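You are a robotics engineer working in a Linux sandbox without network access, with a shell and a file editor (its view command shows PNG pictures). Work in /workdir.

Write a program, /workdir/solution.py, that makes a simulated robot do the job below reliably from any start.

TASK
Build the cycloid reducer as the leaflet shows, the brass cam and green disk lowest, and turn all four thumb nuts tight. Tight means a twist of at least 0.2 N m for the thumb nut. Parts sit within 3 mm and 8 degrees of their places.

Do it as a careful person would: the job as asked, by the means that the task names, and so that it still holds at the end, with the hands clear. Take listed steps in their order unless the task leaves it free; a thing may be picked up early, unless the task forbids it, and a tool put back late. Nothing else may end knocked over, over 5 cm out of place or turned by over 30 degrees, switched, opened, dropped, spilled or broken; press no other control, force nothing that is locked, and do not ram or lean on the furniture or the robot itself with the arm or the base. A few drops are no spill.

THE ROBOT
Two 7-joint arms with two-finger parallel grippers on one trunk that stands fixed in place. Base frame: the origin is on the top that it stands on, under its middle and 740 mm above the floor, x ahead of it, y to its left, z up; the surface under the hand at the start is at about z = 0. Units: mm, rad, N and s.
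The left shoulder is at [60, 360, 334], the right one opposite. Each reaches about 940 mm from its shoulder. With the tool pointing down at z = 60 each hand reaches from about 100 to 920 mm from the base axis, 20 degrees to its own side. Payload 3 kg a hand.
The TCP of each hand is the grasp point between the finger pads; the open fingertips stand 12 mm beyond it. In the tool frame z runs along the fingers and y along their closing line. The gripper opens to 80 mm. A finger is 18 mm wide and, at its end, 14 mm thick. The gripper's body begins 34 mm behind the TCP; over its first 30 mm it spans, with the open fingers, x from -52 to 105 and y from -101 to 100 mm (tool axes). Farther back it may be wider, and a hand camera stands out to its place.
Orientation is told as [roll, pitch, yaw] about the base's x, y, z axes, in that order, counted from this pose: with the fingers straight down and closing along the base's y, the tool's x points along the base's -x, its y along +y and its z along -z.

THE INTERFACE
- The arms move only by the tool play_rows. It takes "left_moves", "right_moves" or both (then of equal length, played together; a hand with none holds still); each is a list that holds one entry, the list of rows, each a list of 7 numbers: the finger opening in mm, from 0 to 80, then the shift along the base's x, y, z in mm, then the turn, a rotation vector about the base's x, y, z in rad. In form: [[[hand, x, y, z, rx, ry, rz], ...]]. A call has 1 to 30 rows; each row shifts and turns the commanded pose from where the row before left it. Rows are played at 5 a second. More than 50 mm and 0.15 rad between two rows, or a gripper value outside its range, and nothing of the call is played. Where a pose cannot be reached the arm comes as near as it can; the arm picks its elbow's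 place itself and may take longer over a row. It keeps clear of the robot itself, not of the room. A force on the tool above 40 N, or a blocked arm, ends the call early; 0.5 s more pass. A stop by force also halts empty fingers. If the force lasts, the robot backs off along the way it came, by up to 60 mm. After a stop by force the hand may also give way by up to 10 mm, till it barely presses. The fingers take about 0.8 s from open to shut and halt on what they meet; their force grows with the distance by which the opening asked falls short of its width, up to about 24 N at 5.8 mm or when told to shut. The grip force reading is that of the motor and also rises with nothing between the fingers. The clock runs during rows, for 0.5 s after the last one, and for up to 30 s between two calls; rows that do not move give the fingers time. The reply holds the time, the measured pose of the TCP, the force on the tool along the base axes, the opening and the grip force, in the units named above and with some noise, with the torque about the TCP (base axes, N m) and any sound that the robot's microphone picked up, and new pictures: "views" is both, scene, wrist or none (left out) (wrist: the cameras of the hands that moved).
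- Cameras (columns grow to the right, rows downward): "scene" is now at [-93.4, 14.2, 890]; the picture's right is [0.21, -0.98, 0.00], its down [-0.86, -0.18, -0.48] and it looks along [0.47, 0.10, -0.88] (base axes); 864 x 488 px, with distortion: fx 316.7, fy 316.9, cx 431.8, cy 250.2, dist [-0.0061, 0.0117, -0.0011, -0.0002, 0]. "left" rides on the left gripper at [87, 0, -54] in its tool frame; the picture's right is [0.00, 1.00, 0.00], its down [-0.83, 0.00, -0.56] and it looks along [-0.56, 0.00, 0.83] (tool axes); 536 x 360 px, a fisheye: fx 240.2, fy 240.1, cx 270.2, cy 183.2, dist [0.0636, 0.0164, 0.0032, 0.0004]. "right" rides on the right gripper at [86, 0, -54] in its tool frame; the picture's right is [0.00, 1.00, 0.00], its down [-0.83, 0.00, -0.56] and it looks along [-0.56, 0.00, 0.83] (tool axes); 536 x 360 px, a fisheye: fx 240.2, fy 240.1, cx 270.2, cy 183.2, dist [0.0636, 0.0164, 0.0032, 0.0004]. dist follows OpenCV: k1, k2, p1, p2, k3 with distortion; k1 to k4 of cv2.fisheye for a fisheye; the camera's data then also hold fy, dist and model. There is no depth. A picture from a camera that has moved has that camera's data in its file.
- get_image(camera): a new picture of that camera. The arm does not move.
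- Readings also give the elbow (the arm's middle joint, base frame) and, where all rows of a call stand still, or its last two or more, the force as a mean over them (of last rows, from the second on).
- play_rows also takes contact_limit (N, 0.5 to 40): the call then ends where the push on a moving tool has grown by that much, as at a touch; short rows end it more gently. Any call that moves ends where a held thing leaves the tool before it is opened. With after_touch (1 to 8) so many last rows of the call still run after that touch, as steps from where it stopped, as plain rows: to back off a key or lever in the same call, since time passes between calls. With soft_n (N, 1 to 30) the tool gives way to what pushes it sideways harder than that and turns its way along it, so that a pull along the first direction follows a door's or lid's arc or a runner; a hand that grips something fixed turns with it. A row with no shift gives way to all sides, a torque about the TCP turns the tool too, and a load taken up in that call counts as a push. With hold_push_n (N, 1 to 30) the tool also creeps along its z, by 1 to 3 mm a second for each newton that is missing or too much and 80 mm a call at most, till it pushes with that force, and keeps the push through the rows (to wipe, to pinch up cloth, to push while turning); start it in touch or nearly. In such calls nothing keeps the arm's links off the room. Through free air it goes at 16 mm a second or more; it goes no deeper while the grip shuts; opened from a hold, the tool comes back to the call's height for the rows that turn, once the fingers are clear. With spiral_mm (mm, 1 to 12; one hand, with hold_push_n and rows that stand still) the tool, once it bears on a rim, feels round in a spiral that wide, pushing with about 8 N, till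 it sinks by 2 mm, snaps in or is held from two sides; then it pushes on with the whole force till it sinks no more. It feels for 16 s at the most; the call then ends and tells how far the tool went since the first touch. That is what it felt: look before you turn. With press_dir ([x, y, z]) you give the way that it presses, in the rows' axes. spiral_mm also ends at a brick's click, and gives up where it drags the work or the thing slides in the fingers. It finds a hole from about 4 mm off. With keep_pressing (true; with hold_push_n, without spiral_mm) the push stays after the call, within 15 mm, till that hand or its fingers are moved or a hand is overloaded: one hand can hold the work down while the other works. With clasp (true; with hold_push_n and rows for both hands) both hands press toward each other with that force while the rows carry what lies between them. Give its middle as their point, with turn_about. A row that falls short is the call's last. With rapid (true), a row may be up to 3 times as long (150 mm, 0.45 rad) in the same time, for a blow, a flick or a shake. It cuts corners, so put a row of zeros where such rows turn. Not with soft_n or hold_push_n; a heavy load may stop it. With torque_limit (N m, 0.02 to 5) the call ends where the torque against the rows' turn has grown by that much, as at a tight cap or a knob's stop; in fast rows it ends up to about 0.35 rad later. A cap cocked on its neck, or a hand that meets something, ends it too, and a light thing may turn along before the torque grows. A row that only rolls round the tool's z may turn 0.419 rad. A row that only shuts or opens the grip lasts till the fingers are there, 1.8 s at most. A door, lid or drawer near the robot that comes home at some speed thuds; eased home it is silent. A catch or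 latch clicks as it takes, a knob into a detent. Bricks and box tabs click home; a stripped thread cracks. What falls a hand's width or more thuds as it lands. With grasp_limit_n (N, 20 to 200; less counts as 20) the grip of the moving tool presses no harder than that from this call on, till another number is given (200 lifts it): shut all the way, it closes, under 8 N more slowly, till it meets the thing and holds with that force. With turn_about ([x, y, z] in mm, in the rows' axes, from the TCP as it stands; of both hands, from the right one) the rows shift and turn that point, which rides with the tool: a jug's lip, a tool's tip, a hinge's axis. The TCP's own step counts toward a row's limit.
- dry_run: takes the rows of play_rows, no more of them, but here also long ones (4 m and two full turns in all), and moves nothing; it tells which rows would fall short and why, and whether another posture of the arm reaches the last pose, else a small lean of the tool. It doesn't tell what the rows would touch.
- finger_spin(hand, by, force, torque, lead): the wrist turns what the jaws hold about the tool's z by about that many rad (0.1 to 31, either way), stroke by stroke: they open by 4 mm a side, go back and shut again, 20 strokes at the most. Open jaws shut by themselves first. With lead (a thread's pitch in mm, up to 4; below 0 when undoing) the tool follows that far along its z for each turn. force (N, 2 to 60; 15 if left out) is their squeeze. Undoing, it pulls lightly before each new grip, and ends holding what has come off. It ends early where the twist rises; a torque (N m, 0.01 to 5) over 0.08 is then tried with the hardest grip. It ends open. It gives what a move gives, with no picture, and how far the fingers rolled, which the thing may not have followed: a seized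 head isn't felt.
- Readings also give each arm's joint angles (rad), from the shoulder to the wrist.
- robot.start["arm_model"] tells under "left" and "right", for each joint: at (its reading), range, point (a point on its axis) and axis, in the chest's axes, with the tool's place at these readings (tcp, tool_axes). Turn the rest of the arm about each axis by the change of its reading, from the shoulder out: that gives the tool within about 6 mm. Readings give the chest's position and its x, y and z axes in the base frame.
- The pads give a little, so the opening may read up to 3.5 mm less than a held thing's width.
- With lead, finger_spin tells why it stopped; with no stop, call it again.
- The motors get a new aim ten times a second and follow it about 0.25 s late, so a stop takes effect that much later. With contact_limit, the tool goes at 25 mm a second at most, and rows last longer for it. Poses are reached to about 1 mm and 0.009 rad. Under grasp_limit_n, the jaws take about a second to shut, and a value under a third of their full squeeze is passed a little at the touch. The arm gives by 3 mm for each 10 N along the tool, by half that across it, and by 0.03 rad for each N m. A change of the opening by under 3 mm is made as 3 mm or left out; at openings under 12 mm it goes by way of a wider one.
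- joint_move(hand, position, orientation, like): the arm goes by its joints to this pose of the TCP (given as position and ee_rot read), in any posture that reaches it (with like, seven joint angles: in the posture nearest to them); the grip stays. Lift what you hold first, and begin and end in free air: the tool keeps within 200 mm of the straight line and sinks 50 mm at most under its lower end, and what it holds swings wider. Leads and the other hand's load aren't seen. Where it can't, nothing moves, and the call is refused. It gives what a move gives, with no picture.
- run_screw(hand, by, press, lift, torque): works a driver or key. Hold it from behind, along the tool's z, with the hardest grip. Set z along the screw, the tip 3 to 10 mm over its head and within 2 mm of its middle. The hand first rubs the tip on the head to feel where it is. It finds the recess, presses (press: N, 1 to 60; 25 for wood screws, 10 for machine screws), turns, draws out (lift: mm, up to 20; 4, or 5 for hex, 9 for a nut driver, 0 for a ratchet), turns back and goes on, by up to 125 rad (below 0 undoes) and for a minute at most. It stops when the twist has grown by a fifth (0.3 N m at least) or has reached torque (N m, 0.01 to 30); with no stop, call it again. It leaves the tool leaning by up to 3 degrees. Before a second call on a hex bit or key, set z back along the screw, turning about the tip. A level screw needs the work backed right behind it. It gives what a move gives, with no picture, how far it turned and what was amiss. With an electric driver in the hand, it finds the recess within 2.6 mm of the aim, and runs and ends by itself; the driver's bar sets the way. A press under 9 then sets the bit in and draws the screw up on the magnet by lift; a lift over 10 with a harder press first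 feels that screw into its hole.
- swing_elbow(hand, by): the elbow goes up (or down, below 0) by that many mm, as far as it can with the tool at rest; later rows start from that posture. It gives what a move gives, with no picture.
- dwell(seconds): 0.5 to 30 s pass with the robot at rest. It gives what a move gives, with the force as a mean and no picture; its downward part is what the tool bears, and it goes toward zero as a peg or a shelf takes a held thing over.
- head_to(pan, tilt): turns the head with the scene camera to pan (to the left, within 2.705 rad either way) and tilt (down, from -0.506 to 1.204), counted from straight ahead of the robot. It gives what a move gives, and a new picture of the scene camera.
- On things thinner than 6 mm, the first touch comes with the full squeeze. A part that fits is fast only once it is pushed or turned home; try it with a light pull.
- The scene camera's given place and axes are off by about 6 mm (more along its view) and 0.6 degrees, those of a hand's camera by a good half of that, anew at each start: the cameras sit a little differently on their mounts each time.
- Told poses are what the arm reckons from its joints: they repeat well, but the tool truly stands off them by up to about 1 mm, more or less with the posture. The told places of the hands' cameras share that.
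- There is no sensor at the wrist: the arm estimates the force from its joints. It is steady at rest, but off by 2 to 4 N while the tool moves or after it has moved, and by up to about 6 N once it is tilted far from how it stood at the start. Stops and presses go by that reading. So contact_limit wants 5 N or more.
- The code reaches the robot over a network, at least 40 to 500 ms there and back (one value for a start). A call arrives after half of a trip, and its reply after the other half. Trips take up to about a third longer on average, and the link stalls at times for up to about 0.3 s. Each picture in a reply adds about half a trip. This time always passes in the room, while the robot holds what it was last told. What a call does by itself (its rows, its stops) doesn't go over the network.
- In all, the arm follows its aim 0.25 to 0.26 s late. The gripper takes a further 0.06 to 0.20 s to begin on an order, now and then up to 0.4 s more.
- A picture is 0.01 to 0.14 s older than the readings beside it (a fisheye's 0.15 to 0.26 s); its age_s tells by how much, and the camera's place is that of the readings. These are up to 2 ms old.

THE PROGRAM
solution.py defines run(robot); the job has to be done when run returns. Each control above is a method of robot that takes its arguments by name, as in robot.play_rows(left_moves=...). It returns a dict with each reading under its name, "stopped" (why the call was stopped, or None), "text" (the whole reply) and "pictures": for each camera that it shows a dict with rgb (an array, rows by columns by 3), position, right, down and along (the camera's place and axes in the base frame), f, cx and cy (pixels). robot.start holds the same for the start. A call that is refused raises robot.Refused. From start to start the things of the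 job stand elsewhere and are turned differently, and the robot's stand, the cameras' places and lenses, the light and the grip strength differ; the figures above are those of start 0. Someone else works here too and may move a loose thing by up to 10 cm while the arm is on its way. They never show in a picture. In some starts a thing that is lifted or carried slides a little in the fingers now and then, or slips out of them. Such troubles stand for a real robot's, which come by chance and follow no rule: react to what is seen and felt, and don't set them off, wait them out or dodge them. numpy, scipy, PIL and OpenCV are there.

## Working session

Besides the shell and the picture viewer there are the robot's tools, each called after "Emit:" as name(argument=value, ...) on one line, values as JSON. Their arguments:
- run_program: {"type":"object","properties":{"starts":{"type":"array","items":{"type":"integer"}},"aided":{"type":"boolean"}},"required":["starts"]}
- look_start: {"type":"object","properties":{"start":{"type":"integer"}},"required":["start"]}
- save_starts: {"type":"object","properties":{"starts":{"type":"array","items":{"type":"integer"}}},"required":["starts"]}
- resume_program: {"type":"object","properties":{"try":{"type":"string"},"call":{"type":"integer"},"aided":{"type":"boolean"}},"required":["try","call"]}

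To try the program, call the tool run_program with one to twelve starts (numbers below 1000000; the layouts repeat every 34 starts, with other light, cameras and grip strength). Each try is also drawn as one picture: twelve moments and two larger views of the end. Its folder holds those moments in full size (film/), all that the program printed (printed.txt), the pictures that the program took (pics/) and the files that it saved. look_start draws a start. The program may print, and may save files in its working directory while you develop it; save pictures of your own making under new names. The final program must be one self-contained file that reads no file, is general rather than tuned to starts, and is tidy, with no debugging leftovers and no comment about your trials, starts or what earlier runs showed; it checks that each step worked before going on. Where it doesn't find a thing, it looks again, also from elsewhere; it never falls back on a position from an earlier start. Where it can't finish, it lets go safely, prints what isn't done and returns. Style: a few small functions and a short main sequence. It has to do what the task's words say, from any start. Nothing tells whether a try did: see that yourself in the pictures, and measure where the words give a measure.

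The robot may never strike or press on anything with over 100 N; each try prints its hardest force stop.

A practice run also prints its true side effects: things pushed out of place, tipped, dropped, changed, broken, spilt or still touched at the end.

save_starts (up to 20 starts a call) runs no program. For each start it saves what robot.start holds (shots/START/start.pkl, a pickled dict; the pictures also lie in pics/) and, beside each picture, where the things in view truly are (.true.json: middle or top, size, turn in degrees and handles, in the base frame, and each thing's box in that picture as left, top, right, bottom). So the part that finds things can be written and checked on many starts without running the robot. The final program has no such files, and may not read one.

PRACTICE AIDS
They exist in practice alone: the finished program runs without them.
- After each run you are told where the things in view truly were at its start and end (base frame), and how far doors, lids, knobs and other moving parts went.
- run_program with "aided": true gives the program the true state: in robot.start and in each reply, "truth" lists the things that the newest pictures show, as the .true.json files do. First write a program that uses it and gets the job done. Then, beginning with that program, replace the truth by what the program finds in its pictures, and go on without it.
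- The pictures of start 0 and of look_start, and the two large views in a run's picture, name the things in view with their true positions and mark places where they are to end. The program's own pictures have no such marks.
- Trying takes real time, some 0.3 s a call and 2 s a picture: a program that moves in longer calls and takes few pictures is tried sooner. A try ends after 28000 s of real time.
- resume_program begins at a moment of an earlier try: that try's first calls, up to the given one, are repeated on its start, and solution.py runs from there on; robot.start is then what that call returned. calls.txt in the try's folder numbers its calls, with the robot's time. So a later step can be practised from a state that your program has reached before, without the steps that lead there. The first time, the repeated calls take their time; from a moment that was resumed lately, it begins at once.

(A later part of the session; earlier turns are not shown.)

```bash
cd /workdir; grep -v STATE runs/017_start0/printed.txt | grep -vE "^ +(shut|lifted|down|open|3 v)" | cut -c1-200; tail -1 runs/017_start0/calls.txt
```

```text
  he [-3.13 -0.31 -0.23  0.07  0.51 -0.38] [ 87.42  -3.71 -53.82] [310.53 148.8   -0.12   0.     0.     2.31] 2.1261559522234643 0.9947916666666666
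  he [-1.45  2.29 -4.17 -1.08  0.89 -0.27] [ 86.86  -1.16 -58.52] [310.13 150.01  -0.4    0.     0.     4.57] 1.6111897929627794 0.9973958333333334
roller right [474. -75.   0.   0.   0.   0.] plan 0 cost 0.1 pitch 0
    found 0.85 0.89 [-0.61 -0.28 -0.17  0.03  0.02 -0.  ]
    in hand 0.89 vs plan [ 1.   -0.16 -1.63 -0.35  0.57  0.15] vs seen [ 0.55 -0.04 -0.03 -0.11  0.43  0.  ]
    in hand 0.95 [-0.04  0.02  0.02  0.14 -0.07 -0.02]
    base 0.79 [-0.76 -0.5   0.32 -0.12  0.13 -0.01]
    err [ 0.62  0.4   0.77  0.19 -0.03 -0.12]
    spiral pos [309.4, 93.6, 98.3] rot [0.012, -0.01, 0.005] F [0.1, 1.5, 1.8] w 17.0 right hand): it sank and bears again, or is held from two sides; the com
    short [ 0.78  0.06 -1.33  0.59 -0.2   0.17] moved [  0.1  -0.5 -27.1] 6.8 s
    SEATED 0.86 [-0.45 -0.16 -0.02  0.17 -0.46 -0.49]
roller left [381. 250.   0.   0.   0.   0.] plan 0 cost 4.1 pitch -0.45
    found 0.89 0.9 [ 1.86  0.04 -0.33  0.01 -0.05 -0.  ]
    in hand 0.78 vs plan [-0.82  0.01  0.29  0.26 -0.83 -0.2 ] vs seen [-0.89 -0.46 -0.13 -0.22 -0.67 -0.1 ]
    in hand 0.76 [ 0.33  0.09 -0.07  0.34  0.3   0.02]
    base 0.69 [-1.04 -0.2  -0.17  0.08  0.13  0.01]
    err [ 0.08  0.57 -0.08 -0.17 -0.01  0.28]
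    spiral pos [366.2, 149.2, 99.8] rot [-0.017, -0.441, -3.124] F [0.5, -1.1, 1.5] w 17.3 left hand): it sank and bears again, or is held from two sides; the comm
    short [-0.38  0.82 -0.28  0.2  -0.12  0.28] moved [ -0.5   0.1 -25.2] 4.2 s
    SEATED 0.89 [ 0.24  0.27  0.35  0.25 -0.14 -0.39]
roller right [ 483. -258.    0.    0.    0.    0.] plan 0 cost 0.2 pitch 0
    found 0.83 0.87 [-0.72 -0.72 -0.25  0.03  0.02 -0.  ]
    in hand 0.85 vs plan [ 0.41 -0.08 -0.17  0.04  0.79 -0.18] vs seen [ 0.09 -0.42 -0.18 -0.15  0.62 -0.  ]
    in hand 0.89 [ 0.16  0.   -0.07 -0.   -0.22 -0.  ]
    base 0.79 [-0.32  0.02  0.03  0.14  0.06  0.04]
    err [ 0.19  0.03  0.    0.01 -0.13 -0.08]
    spiral pos [309.4, 206.1, 97.1] rot [0.007, -0.012, 0.009] F [0.6, -0.2, 0.9] w 17.0 right hand): it sank and bears again, or is held from two sides; the com
    short [ 0.61  0.33 -0.9   0.3  -0.19  0.04] moved [  0.4   0.2 -25.9] 7.2 s
    SEATED 0.79 [-0.29  0.17  0.19  0.32 -0.73  0.19]
roller left [ 174. -188.    0.    0.    0.    0.] plan 0 cost 3.6 pitch 0
    found 0.82 0.9 [ 1.3   1.01  0.06 -0.01 -0.03 -0.  ]
    in hand 0.99 vs plan [-0.27  0.   -0.14  0.15  0.25  0.33] vs seen [-0.59 -0.67 -0.15 -0.01  0.19 -0.02]
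    in hand 0.94 [-0.07  0.02 -0.1   0.31  0.44 -0.02]
    base 0.81 [-0.1  -0.17 -0.04  0.04 -0.03  0.07]
    err [-0.1   0.04 -0.38 -0.07  0.32 -0.1 ]
    spiral pos [349.8, 109.7, 97.6] rot [-0.002, -0.028, -0.791] F [-0.8, -0.2, 4.0] w 17.3 left hand): it sank and bears again, or is held from two sides; the comm
    short [-0.19  0.41 -0.48 -0.44 -0.85 -0.21] moved [ -0.5   0.5 -25.1] 4.2 s
    SEATED 0.9 [-0.37  0.02  0.04  0.09 -0.5  -0.48]
roller right [186. 186.   0.   0.   0.   0.] plan 0 cost 1.9 pitch -0.25
    found 0.81 0.92 [-0.32 -0.38 -0.83  0.04 -0.04  0.  ]
    in hand 0.95 vs plan [ 0.11 -0.05  0.05  0.1  -0.35 -0.06] vs seen [ 0.16 -1.23  0.1   0.03 -0.14 -0.02]
    in hand 0.87 [-0.04 -0.08 -0.22 -0.04  0.39 -0.01]
    base 0.6 [-0.35 -0.23  0.1  -0.17 -0.05 -0.16]
    err [ 0.28 -0.21  0.12  0.01  0.09  0.52]
    spiral pos [253.3, 149.5, 98.9] rot [0.007, -0.251, 0.014] F [0.2, 1.9, 1.0] w 17.3 right hand): it sank and bears again, or is held from two sides; the com
    short [ 0.6  -0.37 -0.78  0.62  0.03  0.73] moved [  0.3  -0.4 -25.9] 6.6 s
    SEATED 0.92 [-0.18 -0.48 -0.13  0.1  -0.19 -0.35]
roller right [138. 151.   0.   0.   0.   0.] plan 0 cost 3.7 pitch 0
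    found 0.79 0.86 [ 0.25 -0.58 -1.13  0.05  0.02 -0.  ]
    in hand 0.88 vs plan [ 0.48  0.05  0.2   0.33 -0.05  0.21] vs seen [ 0.48 -0.21  0.14  0.02  0.04 -0.02]
    in hand 0.91 [-0.19  0.    0.02  0.07  0.41 -0.02]
    base 0.78 [ 0.04 -0.24 -0.08  0.03  0.06  0.04]
    err [-0.07 -0.06  0.22 -0.16 -0.09 -0.2 ]
    spiral pos [349.7, 189.2, 96.7] rot [-0.003, -0.005, 0.785] F [1.1, 1.5, 0.7] w 17.0 right hand): it sank and bears again, or is held from two sides; the com
    short [ 0.35 -0.07 -0.58  0.08  0.15 -0.14] moved [  0.5  -0.1 -25.8] 8.1 s
    SEATED 0.86 [-0.48 -0.4  -0.24 -0.15 -0.52 -0.19]
roller right [202.  67.   0.   0.   0.   0.] plan 0 cost 4.8 pitch -0.25
    found 0.85 0.91 [ 0.15 -0.14 -1.13  0.03 -0.02 -0.  ]
    in hand 0.89 vs plan [-0.49 -0.22  0.45 -0.15 -0.35  0.12] vs seen [-0.37 -0.91  0.17 -0.31 -0.2  -0.03]
    in hand 0.88 [-0.03  0.05 -0.02  0.11  0.19 -0.02]
    base 0.77 [-0.31  0.01 -0.07  0.14  0.04  0.06]
    err [ 0.67  0.22 -0.18 -0.18  0.18  0.25]
    spiral pos [270.2, 110.7, 98.8] rot [-0.004, -0.246, 0.794] F [-0.6, -1.5, 3.8] w 17.0 right hand): it sank and bears again, or is held from two sides; the com
    short [ 0.11  0.75 -0.08 -0.38 -0.18  0.21] moved [ -0.7   0.6 -24.9] 8.1 s
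    SEATED 0.77 [-0.07  0.54  0.35 -0.04 -0.12  0.11]
roller right [514.  67.   0.   0.   0.   0.] plan 0 cost 4.2 pitch 0
    found 0.8 0.87 [ 0.38  0.02 -0.98  0.05  0.01 -0.  ]
    in hand 0.95 vs plan [ 0.33 -0.14 -0.08 -0.11  0.82 -0.12] vs seen [ 0.32  0.08 -0.05 -0.09  0.51 -0.  ]
    in hand 0.89 [ 0.    0.01 -0.01  0.03  0.08 -0.  ]
    base 0.8 [-0.5   0.4  -0.18  0.02 -0.02  0.06]
    err [-0.49 -0.14  0.    0.12  0.03 -0.13]
    spiral pos [270.0, 189.9, 96.8] rot [0.007, -0.016, -0.778] F [0.4, 0.1, 0.4] w 17.3 right hand): it sank and bears again, or is held from two sides; the com
    short [ 0.7  -0.31 -0.69  0.2  -0.21 -0.01] moved [  1.1  -0.2 -25.7] 3.6 s
    SEATED 0.86 [-0.31  0.24  0.48  0.13 -0.16 -0.36]
175 351.8 s play_rows
```

```bash
cd /workdir; ls dev runs; wc -l dev/*.py; cat dev/build.sh; cat dev/p1_model.py
```

```text
dev:
ba.py
build.sh
cal0.py
cam.py
edge.py
meas1.py
mv.py
off.py
p1_model.py
p2_vision.py
p3_hand.py
p4_plan.py
pads.py
sheet.py
t_cal.py
t_pads.py
t_rol.py
x1.py
x2.py
x2m.py
x3m.py
x4.py
x4m.py

runs:
002_start1
004_start0
005_start0
006_start0
007_start0
008_start0
009_start0
010_start0
011_start0
012_start0
013_start0
014_start7
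015_start7
016_start0
017_start0
   67 dev/ba.py
    2 dev/cal0.py
   50 dev/cam.py
   31 dev/edge.py
   34 dev/meas1.py
   20 dev/mv.py
   17 dev/off.py
  249 dev/p1_model.py
  144 dev/p2_vision.py
  108 dev/p3_hand.py
  105 dev/p4_plan.py
   18 dev/pads.py
    9 dev/sheet.py
    7 dev/t_cal.py
   16 dev/t_pads.py
   16 dev/t_rol.py
   56 dev/x1.py
   52 dev/x2.py
   35 dev/x2m.py
   23 dev/x3m.py
   96 dev/x4.py
    7 dev/x4m.py
 1162 total
#!/bin/bash
# usage: dev/build.sh [extra files]  -> solution.py
cd /workdir; cat dev/p[0-9]_*.py "$@" > solution.py; python3 -m py_compile solution.py
"""Builds the cycloid reducer of the leaflet with two arms. Lengths are in mm, poses are 4 x 4 matrices."""
from collections import namedtuple
from functools import cached_property, lru_cache

import cv2
import numpy as np
from numpy import cos, pi, sin
from numpy.linalg import inv, norm
from scipy.optimize import least_squares
from scipy.spatial.transform import Rotation


class Failed(Exception):
    """A step did not work out."""


# ---------------------------------------------------------------- poses

def pose(x=0.0, y=0.0, z=0.0, yaw=0.0, pitch=0.0, roll=0.0):
    T = np.eye(4)
    T[:3, :3] = Rotation.from_euler("xyz", (roll, pitch, yaw)).as_matrix()
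    T[:3, 3] = x, y, z
    return T


def motion(step):
    """The pose that shifts by step[:3] and turns by the rotation vector step[3:]."""
    T = np.eye(4)
    T[:3, :3] = Rotation.from_rotvec(step[3:]).as_matrix()
    T[:3, 3] = step[:3]
    return T


def step_of(T):
    return np.r_[T[:3, 3], Rotation.from_matrix(T[:3, :3]).as_rotvec()]


def step_between(A, B):
    """Shift and turn from pose A to pose B, along the robot's axes."""
    return np.r_[B[:3, 3] - A[:3, 3], Rotation.from_matrix(B[:3, :3] @ A[:3, :3].T).as_rotvec()]


def apply(T, points):
    return points @ T[:3, :3].T + T[:3, 3]


def raised(T, height):
    return pose(z=height) @ T


def yaw_of(T):
    return np.arctan2(T[1, 0], T[0, 0])


def apart(A, B):
    """Distance of two poses as seen from above."""
    return norm(A[:2, 3] - B[:2, 3])


def wrap(angle, period=2 * pi):
    return (angle + period / 2) % period - period / 2


def grid(*axes):
    return np.stack(np.meshgrid(*axes, indexing="ij"), -1).reshape(-1, len(axes))


DOWN = np.diag([-1.0, 1.0, -1.0, 1.0])  # the tool's axes with the fingers straight down


# ---------------------------------------------------------------- shapes
# A plane figure is a function of (x, y): the distance to its outline, below zero inside.

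def disc(radius, x0=0.0):
    return lambda x, y: np.hypot(x - x0, y) - radius


def slab(half_x, half_y, corner=0.0, x0=0.0):
    def figure(x, y):
        a, b = abs(x - x0) - half_x + corner, abs(y) - half_y + corner
        return np.hypot(np.maximum(a, 0), np.maximum(b, 0)) + np.minimum(np.maximum(a, b), 0) - corner
    return figure


def around(count, figure, phase=0.0):
    """The figure repeated count times round the origin."""
    def repeated(x, y):
        radius, angle = np.hypot(x, y), wrap(np.arctan2(y, x) - phase, 2 * pi / count)
        return figure(radius * cos(angle), radius * sin(angle))
    return repeated


def lobes(mean, *heights, count, phase=0.0):
    def figure(x, y):
        angle = count * (np.arctan2(y, x) - phase)
        return np.hypot(x, y) - mean - sum(h * cos((k + 1) * angle) for k, h in enumerate(heights))
    return figure


def union(*figures):
    return lambda x, y: np.minimum.reduce([f(x, y) for f in figures])


def cut(figure, *holes):
    return lambda x, y: np.maximum(figure(x, y), -union(*holes)(x, y))


def keyed(radius, flat, x0=0.0, side=1):
    """A circle with a flat on its +x (side 1) or -x (side -1) side."""
    return lambda x, y: np.maximum(np.hypot(x - x0, y) - radius, side * (x - x0) - flat)


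@lru_cache(None)
def outline(figure, radius):
    """Points about 1 mm apart on the figure's outline, their normals and the index of each one's successor."""
    line = np.arange(-radius - 1, radius + 1, 0.25)
    inside = (figure(line[None], line[:, None]) < 0).astype(np.uint8)
    loops = [line[c[::4, 0]] for c in cv2.findContours(inside, cv2.RETR_LIST, cv2.CHAIN_APPROX_NONE)[0]]
    starts = np.cumsum([0] + [len(loop) for loop in loops])
    successor = np.concatenate([np.roll(np.arange(a, b), -1) for a, b in zip(starts, starts[1:])])
    xy = np.vstack(loops)
    for _ in range(3):
        value = figure(*xy.T)
        slope = np.stack([figure(*(xy + d).T) - figure(*(xy - d).T) for d in np.eye(2) * 0.01], 1) / 0.02
        xy = xy - slope * (value / np.maximum((slope ** 2).sum(1), 0.25))[:, None]
    return xy, slope / np.maximum(norm(slope, axis=1, keepdims=True), 1e-6), successor


Layer = namedtuple("Layer", "figure bottom top upper_chamfer lower_chamfer", defaults=(0, 0))


class Shape:
    """A stack of layers that looks the same after a turn by `period` (0: after any turn)."""

    def __init__(self, radius, period, *layers):
        self.radius, self.period, self.layers = radius, period, [Layer(*layer) for layer in layers]
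        self.height = max(layer.top for layer in self.layers)

    def hides(self, points, eye):
        """Which of the points cannot be seen from the eye through this shape."""
        rays = (eye - points) / norm(eye - points, axis=1, keepdims=True)
        rise = np.where(abs(rays[:, 2]) < 1e-6, 1e-6, rays[:, 2])
        hidden = np.zeros(len(points), bool)
        for figure, z0, z1, upper, lower in self.layers:
            a, b = (np.clip((z - points[:, 2]) / rise, 0, 100) for z in (z0 + 0.1, z1 - 0.1))
            along = a[:, None] + (b - a)[:, None] * np.linspace(0, 1, 12)
            x, y, z = (points[:, k, None] + along * rays[:, k, None] for k in range(3))
            inset = np.maximum(np.maximum(upper - z1 + z, lower - z + z0), 0)
            hidden |= (a != b) & ((figure(x, y) + inset).min(1) < -0.15)
        return hidden

    def edges(self, eye):
        """Points and tangents of the edges that face the eye."""
        points, tangents = [], []
        for figure, z0, z1, upper, lower in self.layers:
            xy, normal, successor = outline(figure, self.radius)
            wall, over, under = ((eye[:2] - xy) * normal).sum(1), eye[2] - z1, z0 - eye[2]
            tall = wall * (z1 - z0) > 1.2e-2 * (((eye[:2] - xy) ** 2).sum(1) + over ** 2)
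            rings = [(upper, z1, (wall < 0) | tall | (upper > 0) if over > 0 else wall + over * (upper > 0) > 0),
                     (lower, z0, (under > 0) | (wall + under * (lower > 0) > 0))]
            rings += [(0, z1 - upper, (wall + over > 0) & ((wall < 0) | tall))] * (upper > 0)
            rings += [(0, z0 + lower, wall > 0)] * (lower > 0)
            for inset, z, seen in rings:
                points.append(np.c_[xy - inset * normal, 0 * wall + z][seen])
                tangents.append(np.c_[-normal[:, 1], normal[:, 0], 0 * wall][seen])
            for corner in xy[(wall > 0) != (wall[successor] > 0)]:
                points.append(grid(corner[:1], corner[1:], np.arange(z0 + 2, z1 - 1.5)))
                tangents.append(np.tile([0.0, 0.0, 1.0], (len(points[-1]), 1)))
        return np.vstack(points), np.vstack(tangents)

    @cached_property
    def surface(self):
        """Points a few mm apart on the walls and top faces."""
        points = []
        for figure, z0, z1, _, _ in self.layers:
            rim = outline(figure, self.radius)[0][::2 + self.radius // 50]
            face = grid(*[np.arange(-self.radius, self.radius, 7.0)] * 2)
            face = face[figure(*face.T) < 0]
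            points += [np.c_[rim, np.full(len(rim), z)] for z in np.linspace(z1, z0, 2 + int(z1 - z0) // 12)]
            points.append(np.c_[face, np.full(len(face), z1)])
        return np.vstack(points)

    def equivalents(self, T, count=32):
        """The poses in which the shape looks as it does at T."""
        count = round(2 * pi / self.period) if self.period else count
        return [T @ pose(yaw=2 * pi * k / count) for k in range(count)]


class Lying(Shape):
    """A round shape on its side, along x."""

    def __init__(self, shape):
        self.shape, self.turn = shape, pose(-shape.height / 2, 0, shape.radius, pitch=pi / 2)
        self.radius, self.period, self.height = shape.height * 2 // 3, pi, 2 * shape.radius
        self.surface = apply(self.turn, shape.surface)

    def hides(self, points, eye):
        return self.shape.hides(apply(inv(self.turn), points), apply(inv(self.turn), eye))

    def edges(self, eye):
        points, tangents = self.shape.edges(apply(inv(self.turn), eye))
        return apply(self.turn, points), tangents @ self.turn[:3, :3].T


PLATE_TOP, RING_RADIUS, POST_RADIUS, THROW, LAYER = 78.0, 56.0, 80.6, 3.0, 9.0
LOBE = 2 * pi / 7


def cam_shape(flat_side):
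    """A cam; its x axis points from the bore to its middle."""
    return Shape(15, 2 * pi, (cut(disc(14.9), keyed(5.3, 3.8, -THROW, flat_side)), 0, LAYER))


def disk_shape(lobe_phase):
    """A lobed disk; its x axis points at one of the seven holes."""
    rim = lobes(46.3, 2.9, -0.2, count=7, phase=lobe_phase)
    return Shape(50, LOBE, (cut(rim, disc(15.2), around(7, disc(9.3, 29))), 0, LAYER))


SHAPES = {
    "base": Shape(100, pi / 2,
                  (slab(69.3, 69.3, 12), 70, PLATE_TOP),
                  (around(8, disc(3.9, RING_RADIUS)), PLATE_TOP, 100.5, 1.5),
                  (around(4, disc(6.4, POST_RADIUS), pi / 4), PLATE_TOP, 102.3),
                  (around(4, disc(2.85, POST_RADIUS), pi / 4), 102.3, 123.5)),
    "shaft": Shape(6, 2 * pi, (keyed(4.9, 3.5), 0, 17)),
    "roller": Shape(9, 0, (cut(disc(9), disc(4.25)), 0, 22, 1.05, 1.05)),
    "brass cam": cam_shape(-1),
    "green disk": disk_shape(LOBE / 2),
    "steel cam": cam_shape(1),
    "yellow disk": disk_shape(0),
    "flange": Shape(37, LOBE, (around(7, disc(6, 29)), 0, 17), (disc(37), 17, 22), (disc(19.8), 22, 49)),
    "bearing": Shape(26, 0, (cut(disc(26), disc(20)), 0, 12)),
    "cover": Shape(90, pi / 2, (cut(union(disc(35), around(4, slab(64.5, 8.5, 8.5)),
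                                          around(4, slab(89.1, 8.5, 8.5), pi / 4)),
                                    disc(26.2), around(4, disc(3.5, POST_RADIUS), pi / 4)), 0, 8)),
    "nut": Shape(13, 0, (cut(disc(12.4), disc(3.2)), 0, 12)),
}
SHAPES["lying roller"] = Lying(SHAPES["roller"])


def hand_boxes(width):
    """The hand as boxes (lower corner, upper corner) in the tool frame; the first four are the fingers."""
    w = width / 2
    return np.array([[(-9, w, -6), (9, w + 14, 12)], [(-9, -w - 14, -6), (9, -w, 12)],
                     [(-11, w + 5, -35), (11, w + 26, -6)], [(-11, -w - 26, -35), (11, -w - 5, -6)],
                     [(-21, -103, -110), (21, 103, -34)], [(-53, -17, -82), (-21, 17, -44)],
                     [(72, -16, -84), (112, 16, -47)], [(21, -8, -100), (72, 8, -68)],
                     [(-45, -45, -300), (45, 45, -80)]], float)
```

```bash
cd /workdir; cat dev/p2_vision.py dev/p3_hand.py
```

```text
# ---------------------------------------------------------------- fitting shapes to pictures

def camera_pose(picture):
    T = np.eye(4)
    T[:3] = np.column_stack([picture[key] for key in ("right", "down", "along", "position")])
    return T


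class View:
    """A picture and its camera; for a hand camera also the hand, its pose and its opening."""

    def __init__(self, picture, hand=None):
        self.picture, self.hand, self.told = picture, hand, camera_pose(picture)
        self.rgb = np.asarray(picture["rgb"], np.float32)
        self.tones = np.sqrt(self.rgb + 8)
        if hand:
            self.tool, self.width = self.told @ inv(hand.told_mount), hand.width

    @property
    def pose(self):
        return self.tool @ self.hand.mount if self.hand else self.told

    def project(self, points):
        p, k = self.picture, self.picture["dist"]
        x, y, z = np.moveaxis(apply(inv(self.pose), points), -1, 0)
        off_axis = np.hypot(x, y) + 1e-9
        if p["model"] == "fisheye":
            angle = np.arctan2(off_axis, z)
            scale = angle * np.polyval([*k[::-1], 1], angle ** 2) / off_axis
        else:
            z = np.maximum(z, 1.0)
            scale = np.polyval([k[1], k[0], 1], (off_axis / z) ** 2) / z
        return np.stack([p["f"] * x * scale + p["cx"], p["fy"] * y * scale + p["cy"]], -1)

    def shows(self, points, things=()):
        """Which points lie in the picture, hidden neither by the hand nor by the things (shape, pose)."""
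        uv, (rows, columns) = self.project(points), self.rgb.shape[:2]
        seen = ((uv > 4) & (uv < (columns - 5, rows - 5))).all(1)
        if self.hand:
            seen &= norm(uv - (self.picture["cx"], self.picture["cy"]), axis=1) < 0.52 * columns
            eye = self.hand.mount[:3, 3]
            rays = apply(inv(self.tool), points) - eye + 1e-9
            for low, high in hand_boxes(self.width)[:5]:
                a, b = (low - 0.7 - eye) / rays, (high + 0.7 - eye) / rays
                enter = np.minimum(a, b).max(1)
                seen &= ~((enter < np.maximum(a, b).min(1)) & (enter > 0) & (enter < 1))
        for shape, T in things:
            seen[seen] = ~shape.hides(apply(inv(T), points[seen]), apply(inv(T), self.pose[:3, 3]))
        return seen

    def edges(self, shape, T, others=()):
        """The shape's visible edge points and tangents, in its own frame."""
        points, tangents = shape.edges(apply(inv(T), self.pose[:3, 3]))
        seen = self.shows(apply(T, points), [(shape, T), *others])
        return points[seen], tangents[seen]

    def normals(self, points, tangents, T):
        uv = self.project(apply(T, points))
        along = self.project(apply(T, points + 0.05 * tangents)) - uv
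        return uv, along[:, ::-1] * (1, -1) / (norm(along, axis=1, keepdims=True) + 1e-9)


def sample(image, uv):
    uv = np.asarray(uv, np.float32)
    return cv2.remap(image, uv[..., 0], uv[..., 1], cv2.INTER_LINEAR)


def nearest_edges(view, uv, normal, reach):
    """For each point the offset (pixels) along its normal to the likeliest edge, and that edge's contrast."""
    offsets = np.arange(-reach - 1.5, reach + 1.6, 0.5)
    lines = uv[:, None] + offsets[:, None] * normal[:, None]
    along = (normal[:, ::-1] * (1, -1))[:, None]
    profile = sum(sample(view.tones, lines + k * along) for k in (-1, 0, 1)) / 3
    contrast = norm(profile[:, 2:] - profile[:, :-2], axis=-1)
    before, here, after = contrast[:, :-2], contrast[:, 1:-1], contrast[:, 2:]
    merit = (here > before) * (here >= after) * np.sqrt(here) * np.exp(-0.5 * (offsets[2:-2] / reach) ** 2)
    best = np.arange(len(uv)), merit.argmax(1)
    a, b, c = before[best], here[best], after[best]
    return offsets[2:-2][best[1]] + 0.25 * (a - c) / np.minimum(a - 2 * b + c, -1e-6), b * (merit[best] > 0)


def edge_terms(view, points, tangents, T, reach):
    """Normal equations for the step of T that lays the edges on the picture's, and which edges match already."""
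    if len(points) == 0:
        return np.zeros((6, 6)), np.zeros(6), np.zeros(0, bool)
    uv, normal = view.normals(points, tangents, T)
    offset, contrast = nearest_edges(view, uv, normal, reach)
    slope = np.stack([((view.project(apply(T, points + d)) - uv) * normal).sum(1) for d in np.eye(3) * 0.01], 1) / 0.01
    jacobian = np.c_[slope, np.cross(points, slope)]
    weight = np.clip(contrast - 0.2, 0, 1) / (1 + (offset / (0.4 * reach)) ** 2) ** 2
    return jacobian.T @ (jacobian * weight[:, None]), jacobian.T @ (weight * offset), \
        (abs(offset) < 0.9) & (contrast > 0.3)


def fit(shape, guess, views, spread, others=(), reaches=(4, 3, 2, 1.5, 1.5)):
    """The pose near guess (within spread: three shifts, three turns) that fits the views, and the matching share."""
    T, stiffness = guess, 1 / np.square(spread)
    for reach in reaches:
        terms = [edge_terms(view, *view.edges(shape, T, others), T, reach) for view in views]
        pull = sum(t[1] for t in terms) - stiffness * step_of(inv(guess) @ T)
        T = T @ motion(np.linalg.solve(sum(t[0] for t in terms) + np.diag(stiffness), pull))
    matches = np.concatenate([t[2] for t in terms])
    return T, matches.sum() / max(len(matches), 25)


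def edge_support(view, points, tangents, poses, blur):
    """For each of the poses, how strongly the picture shows edges where these would lie (0 to 1)."""
    if len(points) == 0:
        return np.zeros(len(poses))
    dx, dy = (cv2.Sobel(view.tones, cv2.CV_32F, *d, scale=0.125) for d in ((1, 0), (0, 1)))
    tensor = cv2.GaussianBlur(np.dstack([(dx * dx).sum(2), (dx * dy).sum(2), (dy * dy).sum(2)]), (0, 0), blur)
    thin = 1 + len(points) // 400
    points, tangents, poses = points[::thin], tangents[::thin], np.asarray(poses)
    uv, ahead = (view.project(p @ poses[:, :3, :3].transpose(0, 2, 1) + poses[:, None, :3, 3])
                 for p in (points, points + 0.05 * tangents))
    tx, ty = np.moveaxis(ahead - uv, -1, 0)
    xx, xy, yy = np.moveaxis(sample(tensor, uv), -1, 0)
    across = (xx * ty * ty - 2 * xy * tx * ty + yy * tx * tx) / (tx * tx + ty * ty + 1e-12)
    return ((2 * across - xx - yy) / (xx + yy + 0.15)).mean(1)


def best_pose(shape, poses, views, others=(), blur=1.0):
    """Of poses that lie close together, the one whose edges the views support most."""
    middle = poses[len(poses) // 2]
    support = sum(edge_support(view, *view.edges(shape, middle, others), poses, blur) for view in views)
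    return poses[int(np.argmax(support))]


def nearby(T, shift, shift_step, turn=0.0, turn_step=1.0):
    """Poses round T: shifted along its x and y, turned about its z."""
    shifts, turns = (np.linspace(-a, a, 2 * int(round(a / b)) + 1) for a, b in ((shift, shift_step), (turn, turn_step)))
    return [T @ pose(x, y, 0, yaw) for x, y, yaw in grid(shifts, shifts, turns)]


def pad_edges(width):
    """Points and tangents of the finger pads' clear edges, in the tool frame."""
    corners = np.array([(8.9, 0.5, 10.3), (8.9, 9.2, 10.3), (8.9, 9.4, -4.7), (8.9, 8.2, -4.9), (-8.9, 8.4, -4.7),
                        (-8.9, 0.3, -4.6)]) + (0, width / 2, 0)
    shares = np.linspace(0.15, 0.85, 12)[:, None]
    sides = [(corners[k] * (1, s, 1), corners[k + 1] * (1, s, 1)) for k in (0, 1, 3, 4) for s in (1, -1)]
    return (np.vstack([a + shares * (b - a) for a, b in sides]),
            np.vstack([np.tile((b - a) / norm(b - a), (len(shares), 1)) for a, b in sides]))


# ---------------------------------------------------------------- moving

def rows_along(poses, width, pace=40.0, turn=0.14):
    """Rows that lead through the poses, each at most pace mm and turn rad long."""
    rows = []
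    for A, B in zip(poses, poses[1:]):
        step = step_between(A, B)
        count = int(max(1, np.ceil(norm(step[:3]) / pace), np.ceil(norm(step[3:]) / turn)))
        rows += [[float(width), *(step / count).tolist()]] * count
    return rows


class Hand:
    """One arm with its gripper and camera."""

    def __init__(self, robot, side):
        self.robot, self.side, self.reading, self.aim = robot, side, robot.start, 80.0
        model = robot.start["arm_model"][side]
        tool = pose(*np.add(model["tcp"], robot.start["chest position"]))
        tool[:3, :3] = np.transpose(model["tool_axes"])
        self.told_mount = inv(tool) @ camera_pose(robot.start["pictures"][side])
        self.mount, self.goal = self.told_mount.copy(), self.tool
        self.shoulder, self.easy_twist = np.array(model["point"][0][:2]), np.mean(model["range"][6])

    @property
    def tool(self):
        return pose(*self.read("position"), *self.read("ee_rot")[::-1]) @ DOWN

    @property
    def width(self):
        return self.read("gripper_width")

    def read(self, name):
        return self.reading[f"{self.side}_{name}"]

    def play(self, rows, **options):
        """Plays the rows; tells why they were stopped, if they were."""
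        for first in range(0, len(rows), 30):
            self.reading = self.robot.play_rows(**{f"{self.side}_moves": [rows[first:first + 30]]}, **options)
            if self.reading["stopped"]:
                return self.reading["stopped"]
        return None

    def rest(self, count):
        return [[float(self.aim), 0, 0, 0, 0, 0, 0]] * count

    def move(self, *poses, pace=40.0, rest=1, **options):
        """Moves through the poses and keeps track of the commanded pose; tells why it was stopped, if it was."""
        start = self.goal
        stopped = self.play(rows_along([start, *poses], self.aim, pace) + self.rest(rest), **options)
        if stopped and "row's line" in stopped:
            start = [start, *poses][-2]
            line = step_between(start, poses[-1])[:3]
            self.goal = pose(*(line * (line @ step_between(poses[-1], self.tool)[:3]) / (line @ line))) @ poses[-1]
        elif stopped or norm(step_between(poses[-1], self.tool)[:3]) > 8:
            self.goal = self.tool
        else:
            self.goal = poses[-1]
        return stopped

    def grip(self, width):
        self.aim = float(np.clip(width, 0, 80))
        self.play(self.rest(4))

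    def look(self):
        self.play(self.rest(2), views="wrist")
        return View(self.reading["pictures"][self.side], self)


def viewpoint(hand, target, distance, yaw, pitch=0.0):
    """The tool pose from which the hand's camera looks at the target point."""
    turned = pose(yaw=yaw, pitch=pitch) @ DOWN
    return pose(*(target - apply(turned @ hand.mount, np.array([0, 0, distance])))) @ turned


FREE = (5, 5, 5, 0.03, 0.03, 0.05)


def calibrate(hand, views, base):
    """Finds how the camera truly sits on the hand from its pads and views of the base; gives the base's pose."""
    shifts = [pose(*shift) for shift in grid(*[np.linspace(-10, 10, 17)] * 3)]
    support = sum(edge_support(v, *pad_edges(v.width), v.tool @ shifts, 1.5) for v in views[:2])
    hand.mount = inv(shifts[int(np.argmax(support))]) @ hand.mount
    sightings = []
    for view in views:
        base = best_pose(SHAPES["base"], nearby(base, 12, 2, 0.09, 0.03), [view], blur=2)
        found, match = fit(SHAPES["base"], base, [view], FREE, reaches=(7, 6, 5, 4, 3, 2, 1.5, 1.5))
        if match > 0.6:
            sightings.append((view.tool, inv(view.pose) @ found))
    if len(sightings) < 2:
        raise Failed("the base is not seen clearly")
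    for reach in (5, 3, 2, 2):
        terms = [edge_terms(v, *pad_edges(v.width), v.tool, reach) for v in views]
        stiffness = np.mean([t[0] for t in terms], 0) + 0.01 * np.eye(6)
        by_pads = np.linalg.solve(stiffness, np.mean([t[1] for t in terms], 0))

        def errors(x):
            mount, level = inv(motion(x[:6])) @ hand.mount, base @ pose(*x[6:])
            steps = [step_of(inv(level) @ tool @ mount @ seen) for tool, seen in sightings]
            return np.r_[np.ravel(steps / np.array([0.4, 0.4, 0.4, 0.0015, 0.0015, 0.001])),
                         np.linalg.cholesky(stiffness).T @ (x[:6] - by_pads)]

        x = least_squares(errors, np.zeros(10), loss="soft_l1", x_scale="jac").x
        hand.mount, base = inv(motion(x[:6])) @ hand.mount, base @ pose(*x[6:])
    print('  he',step_of(inv(hand.told_mount)@hand.mount)*(1,1,1,100,100,100),hand.mount[:3,3].round(2),step_of(base)*(1,1,1,1000,1000,1000),np.abs(errors(0*x)).max(),np.mean([t[2] for t in terms]))
    return base
```

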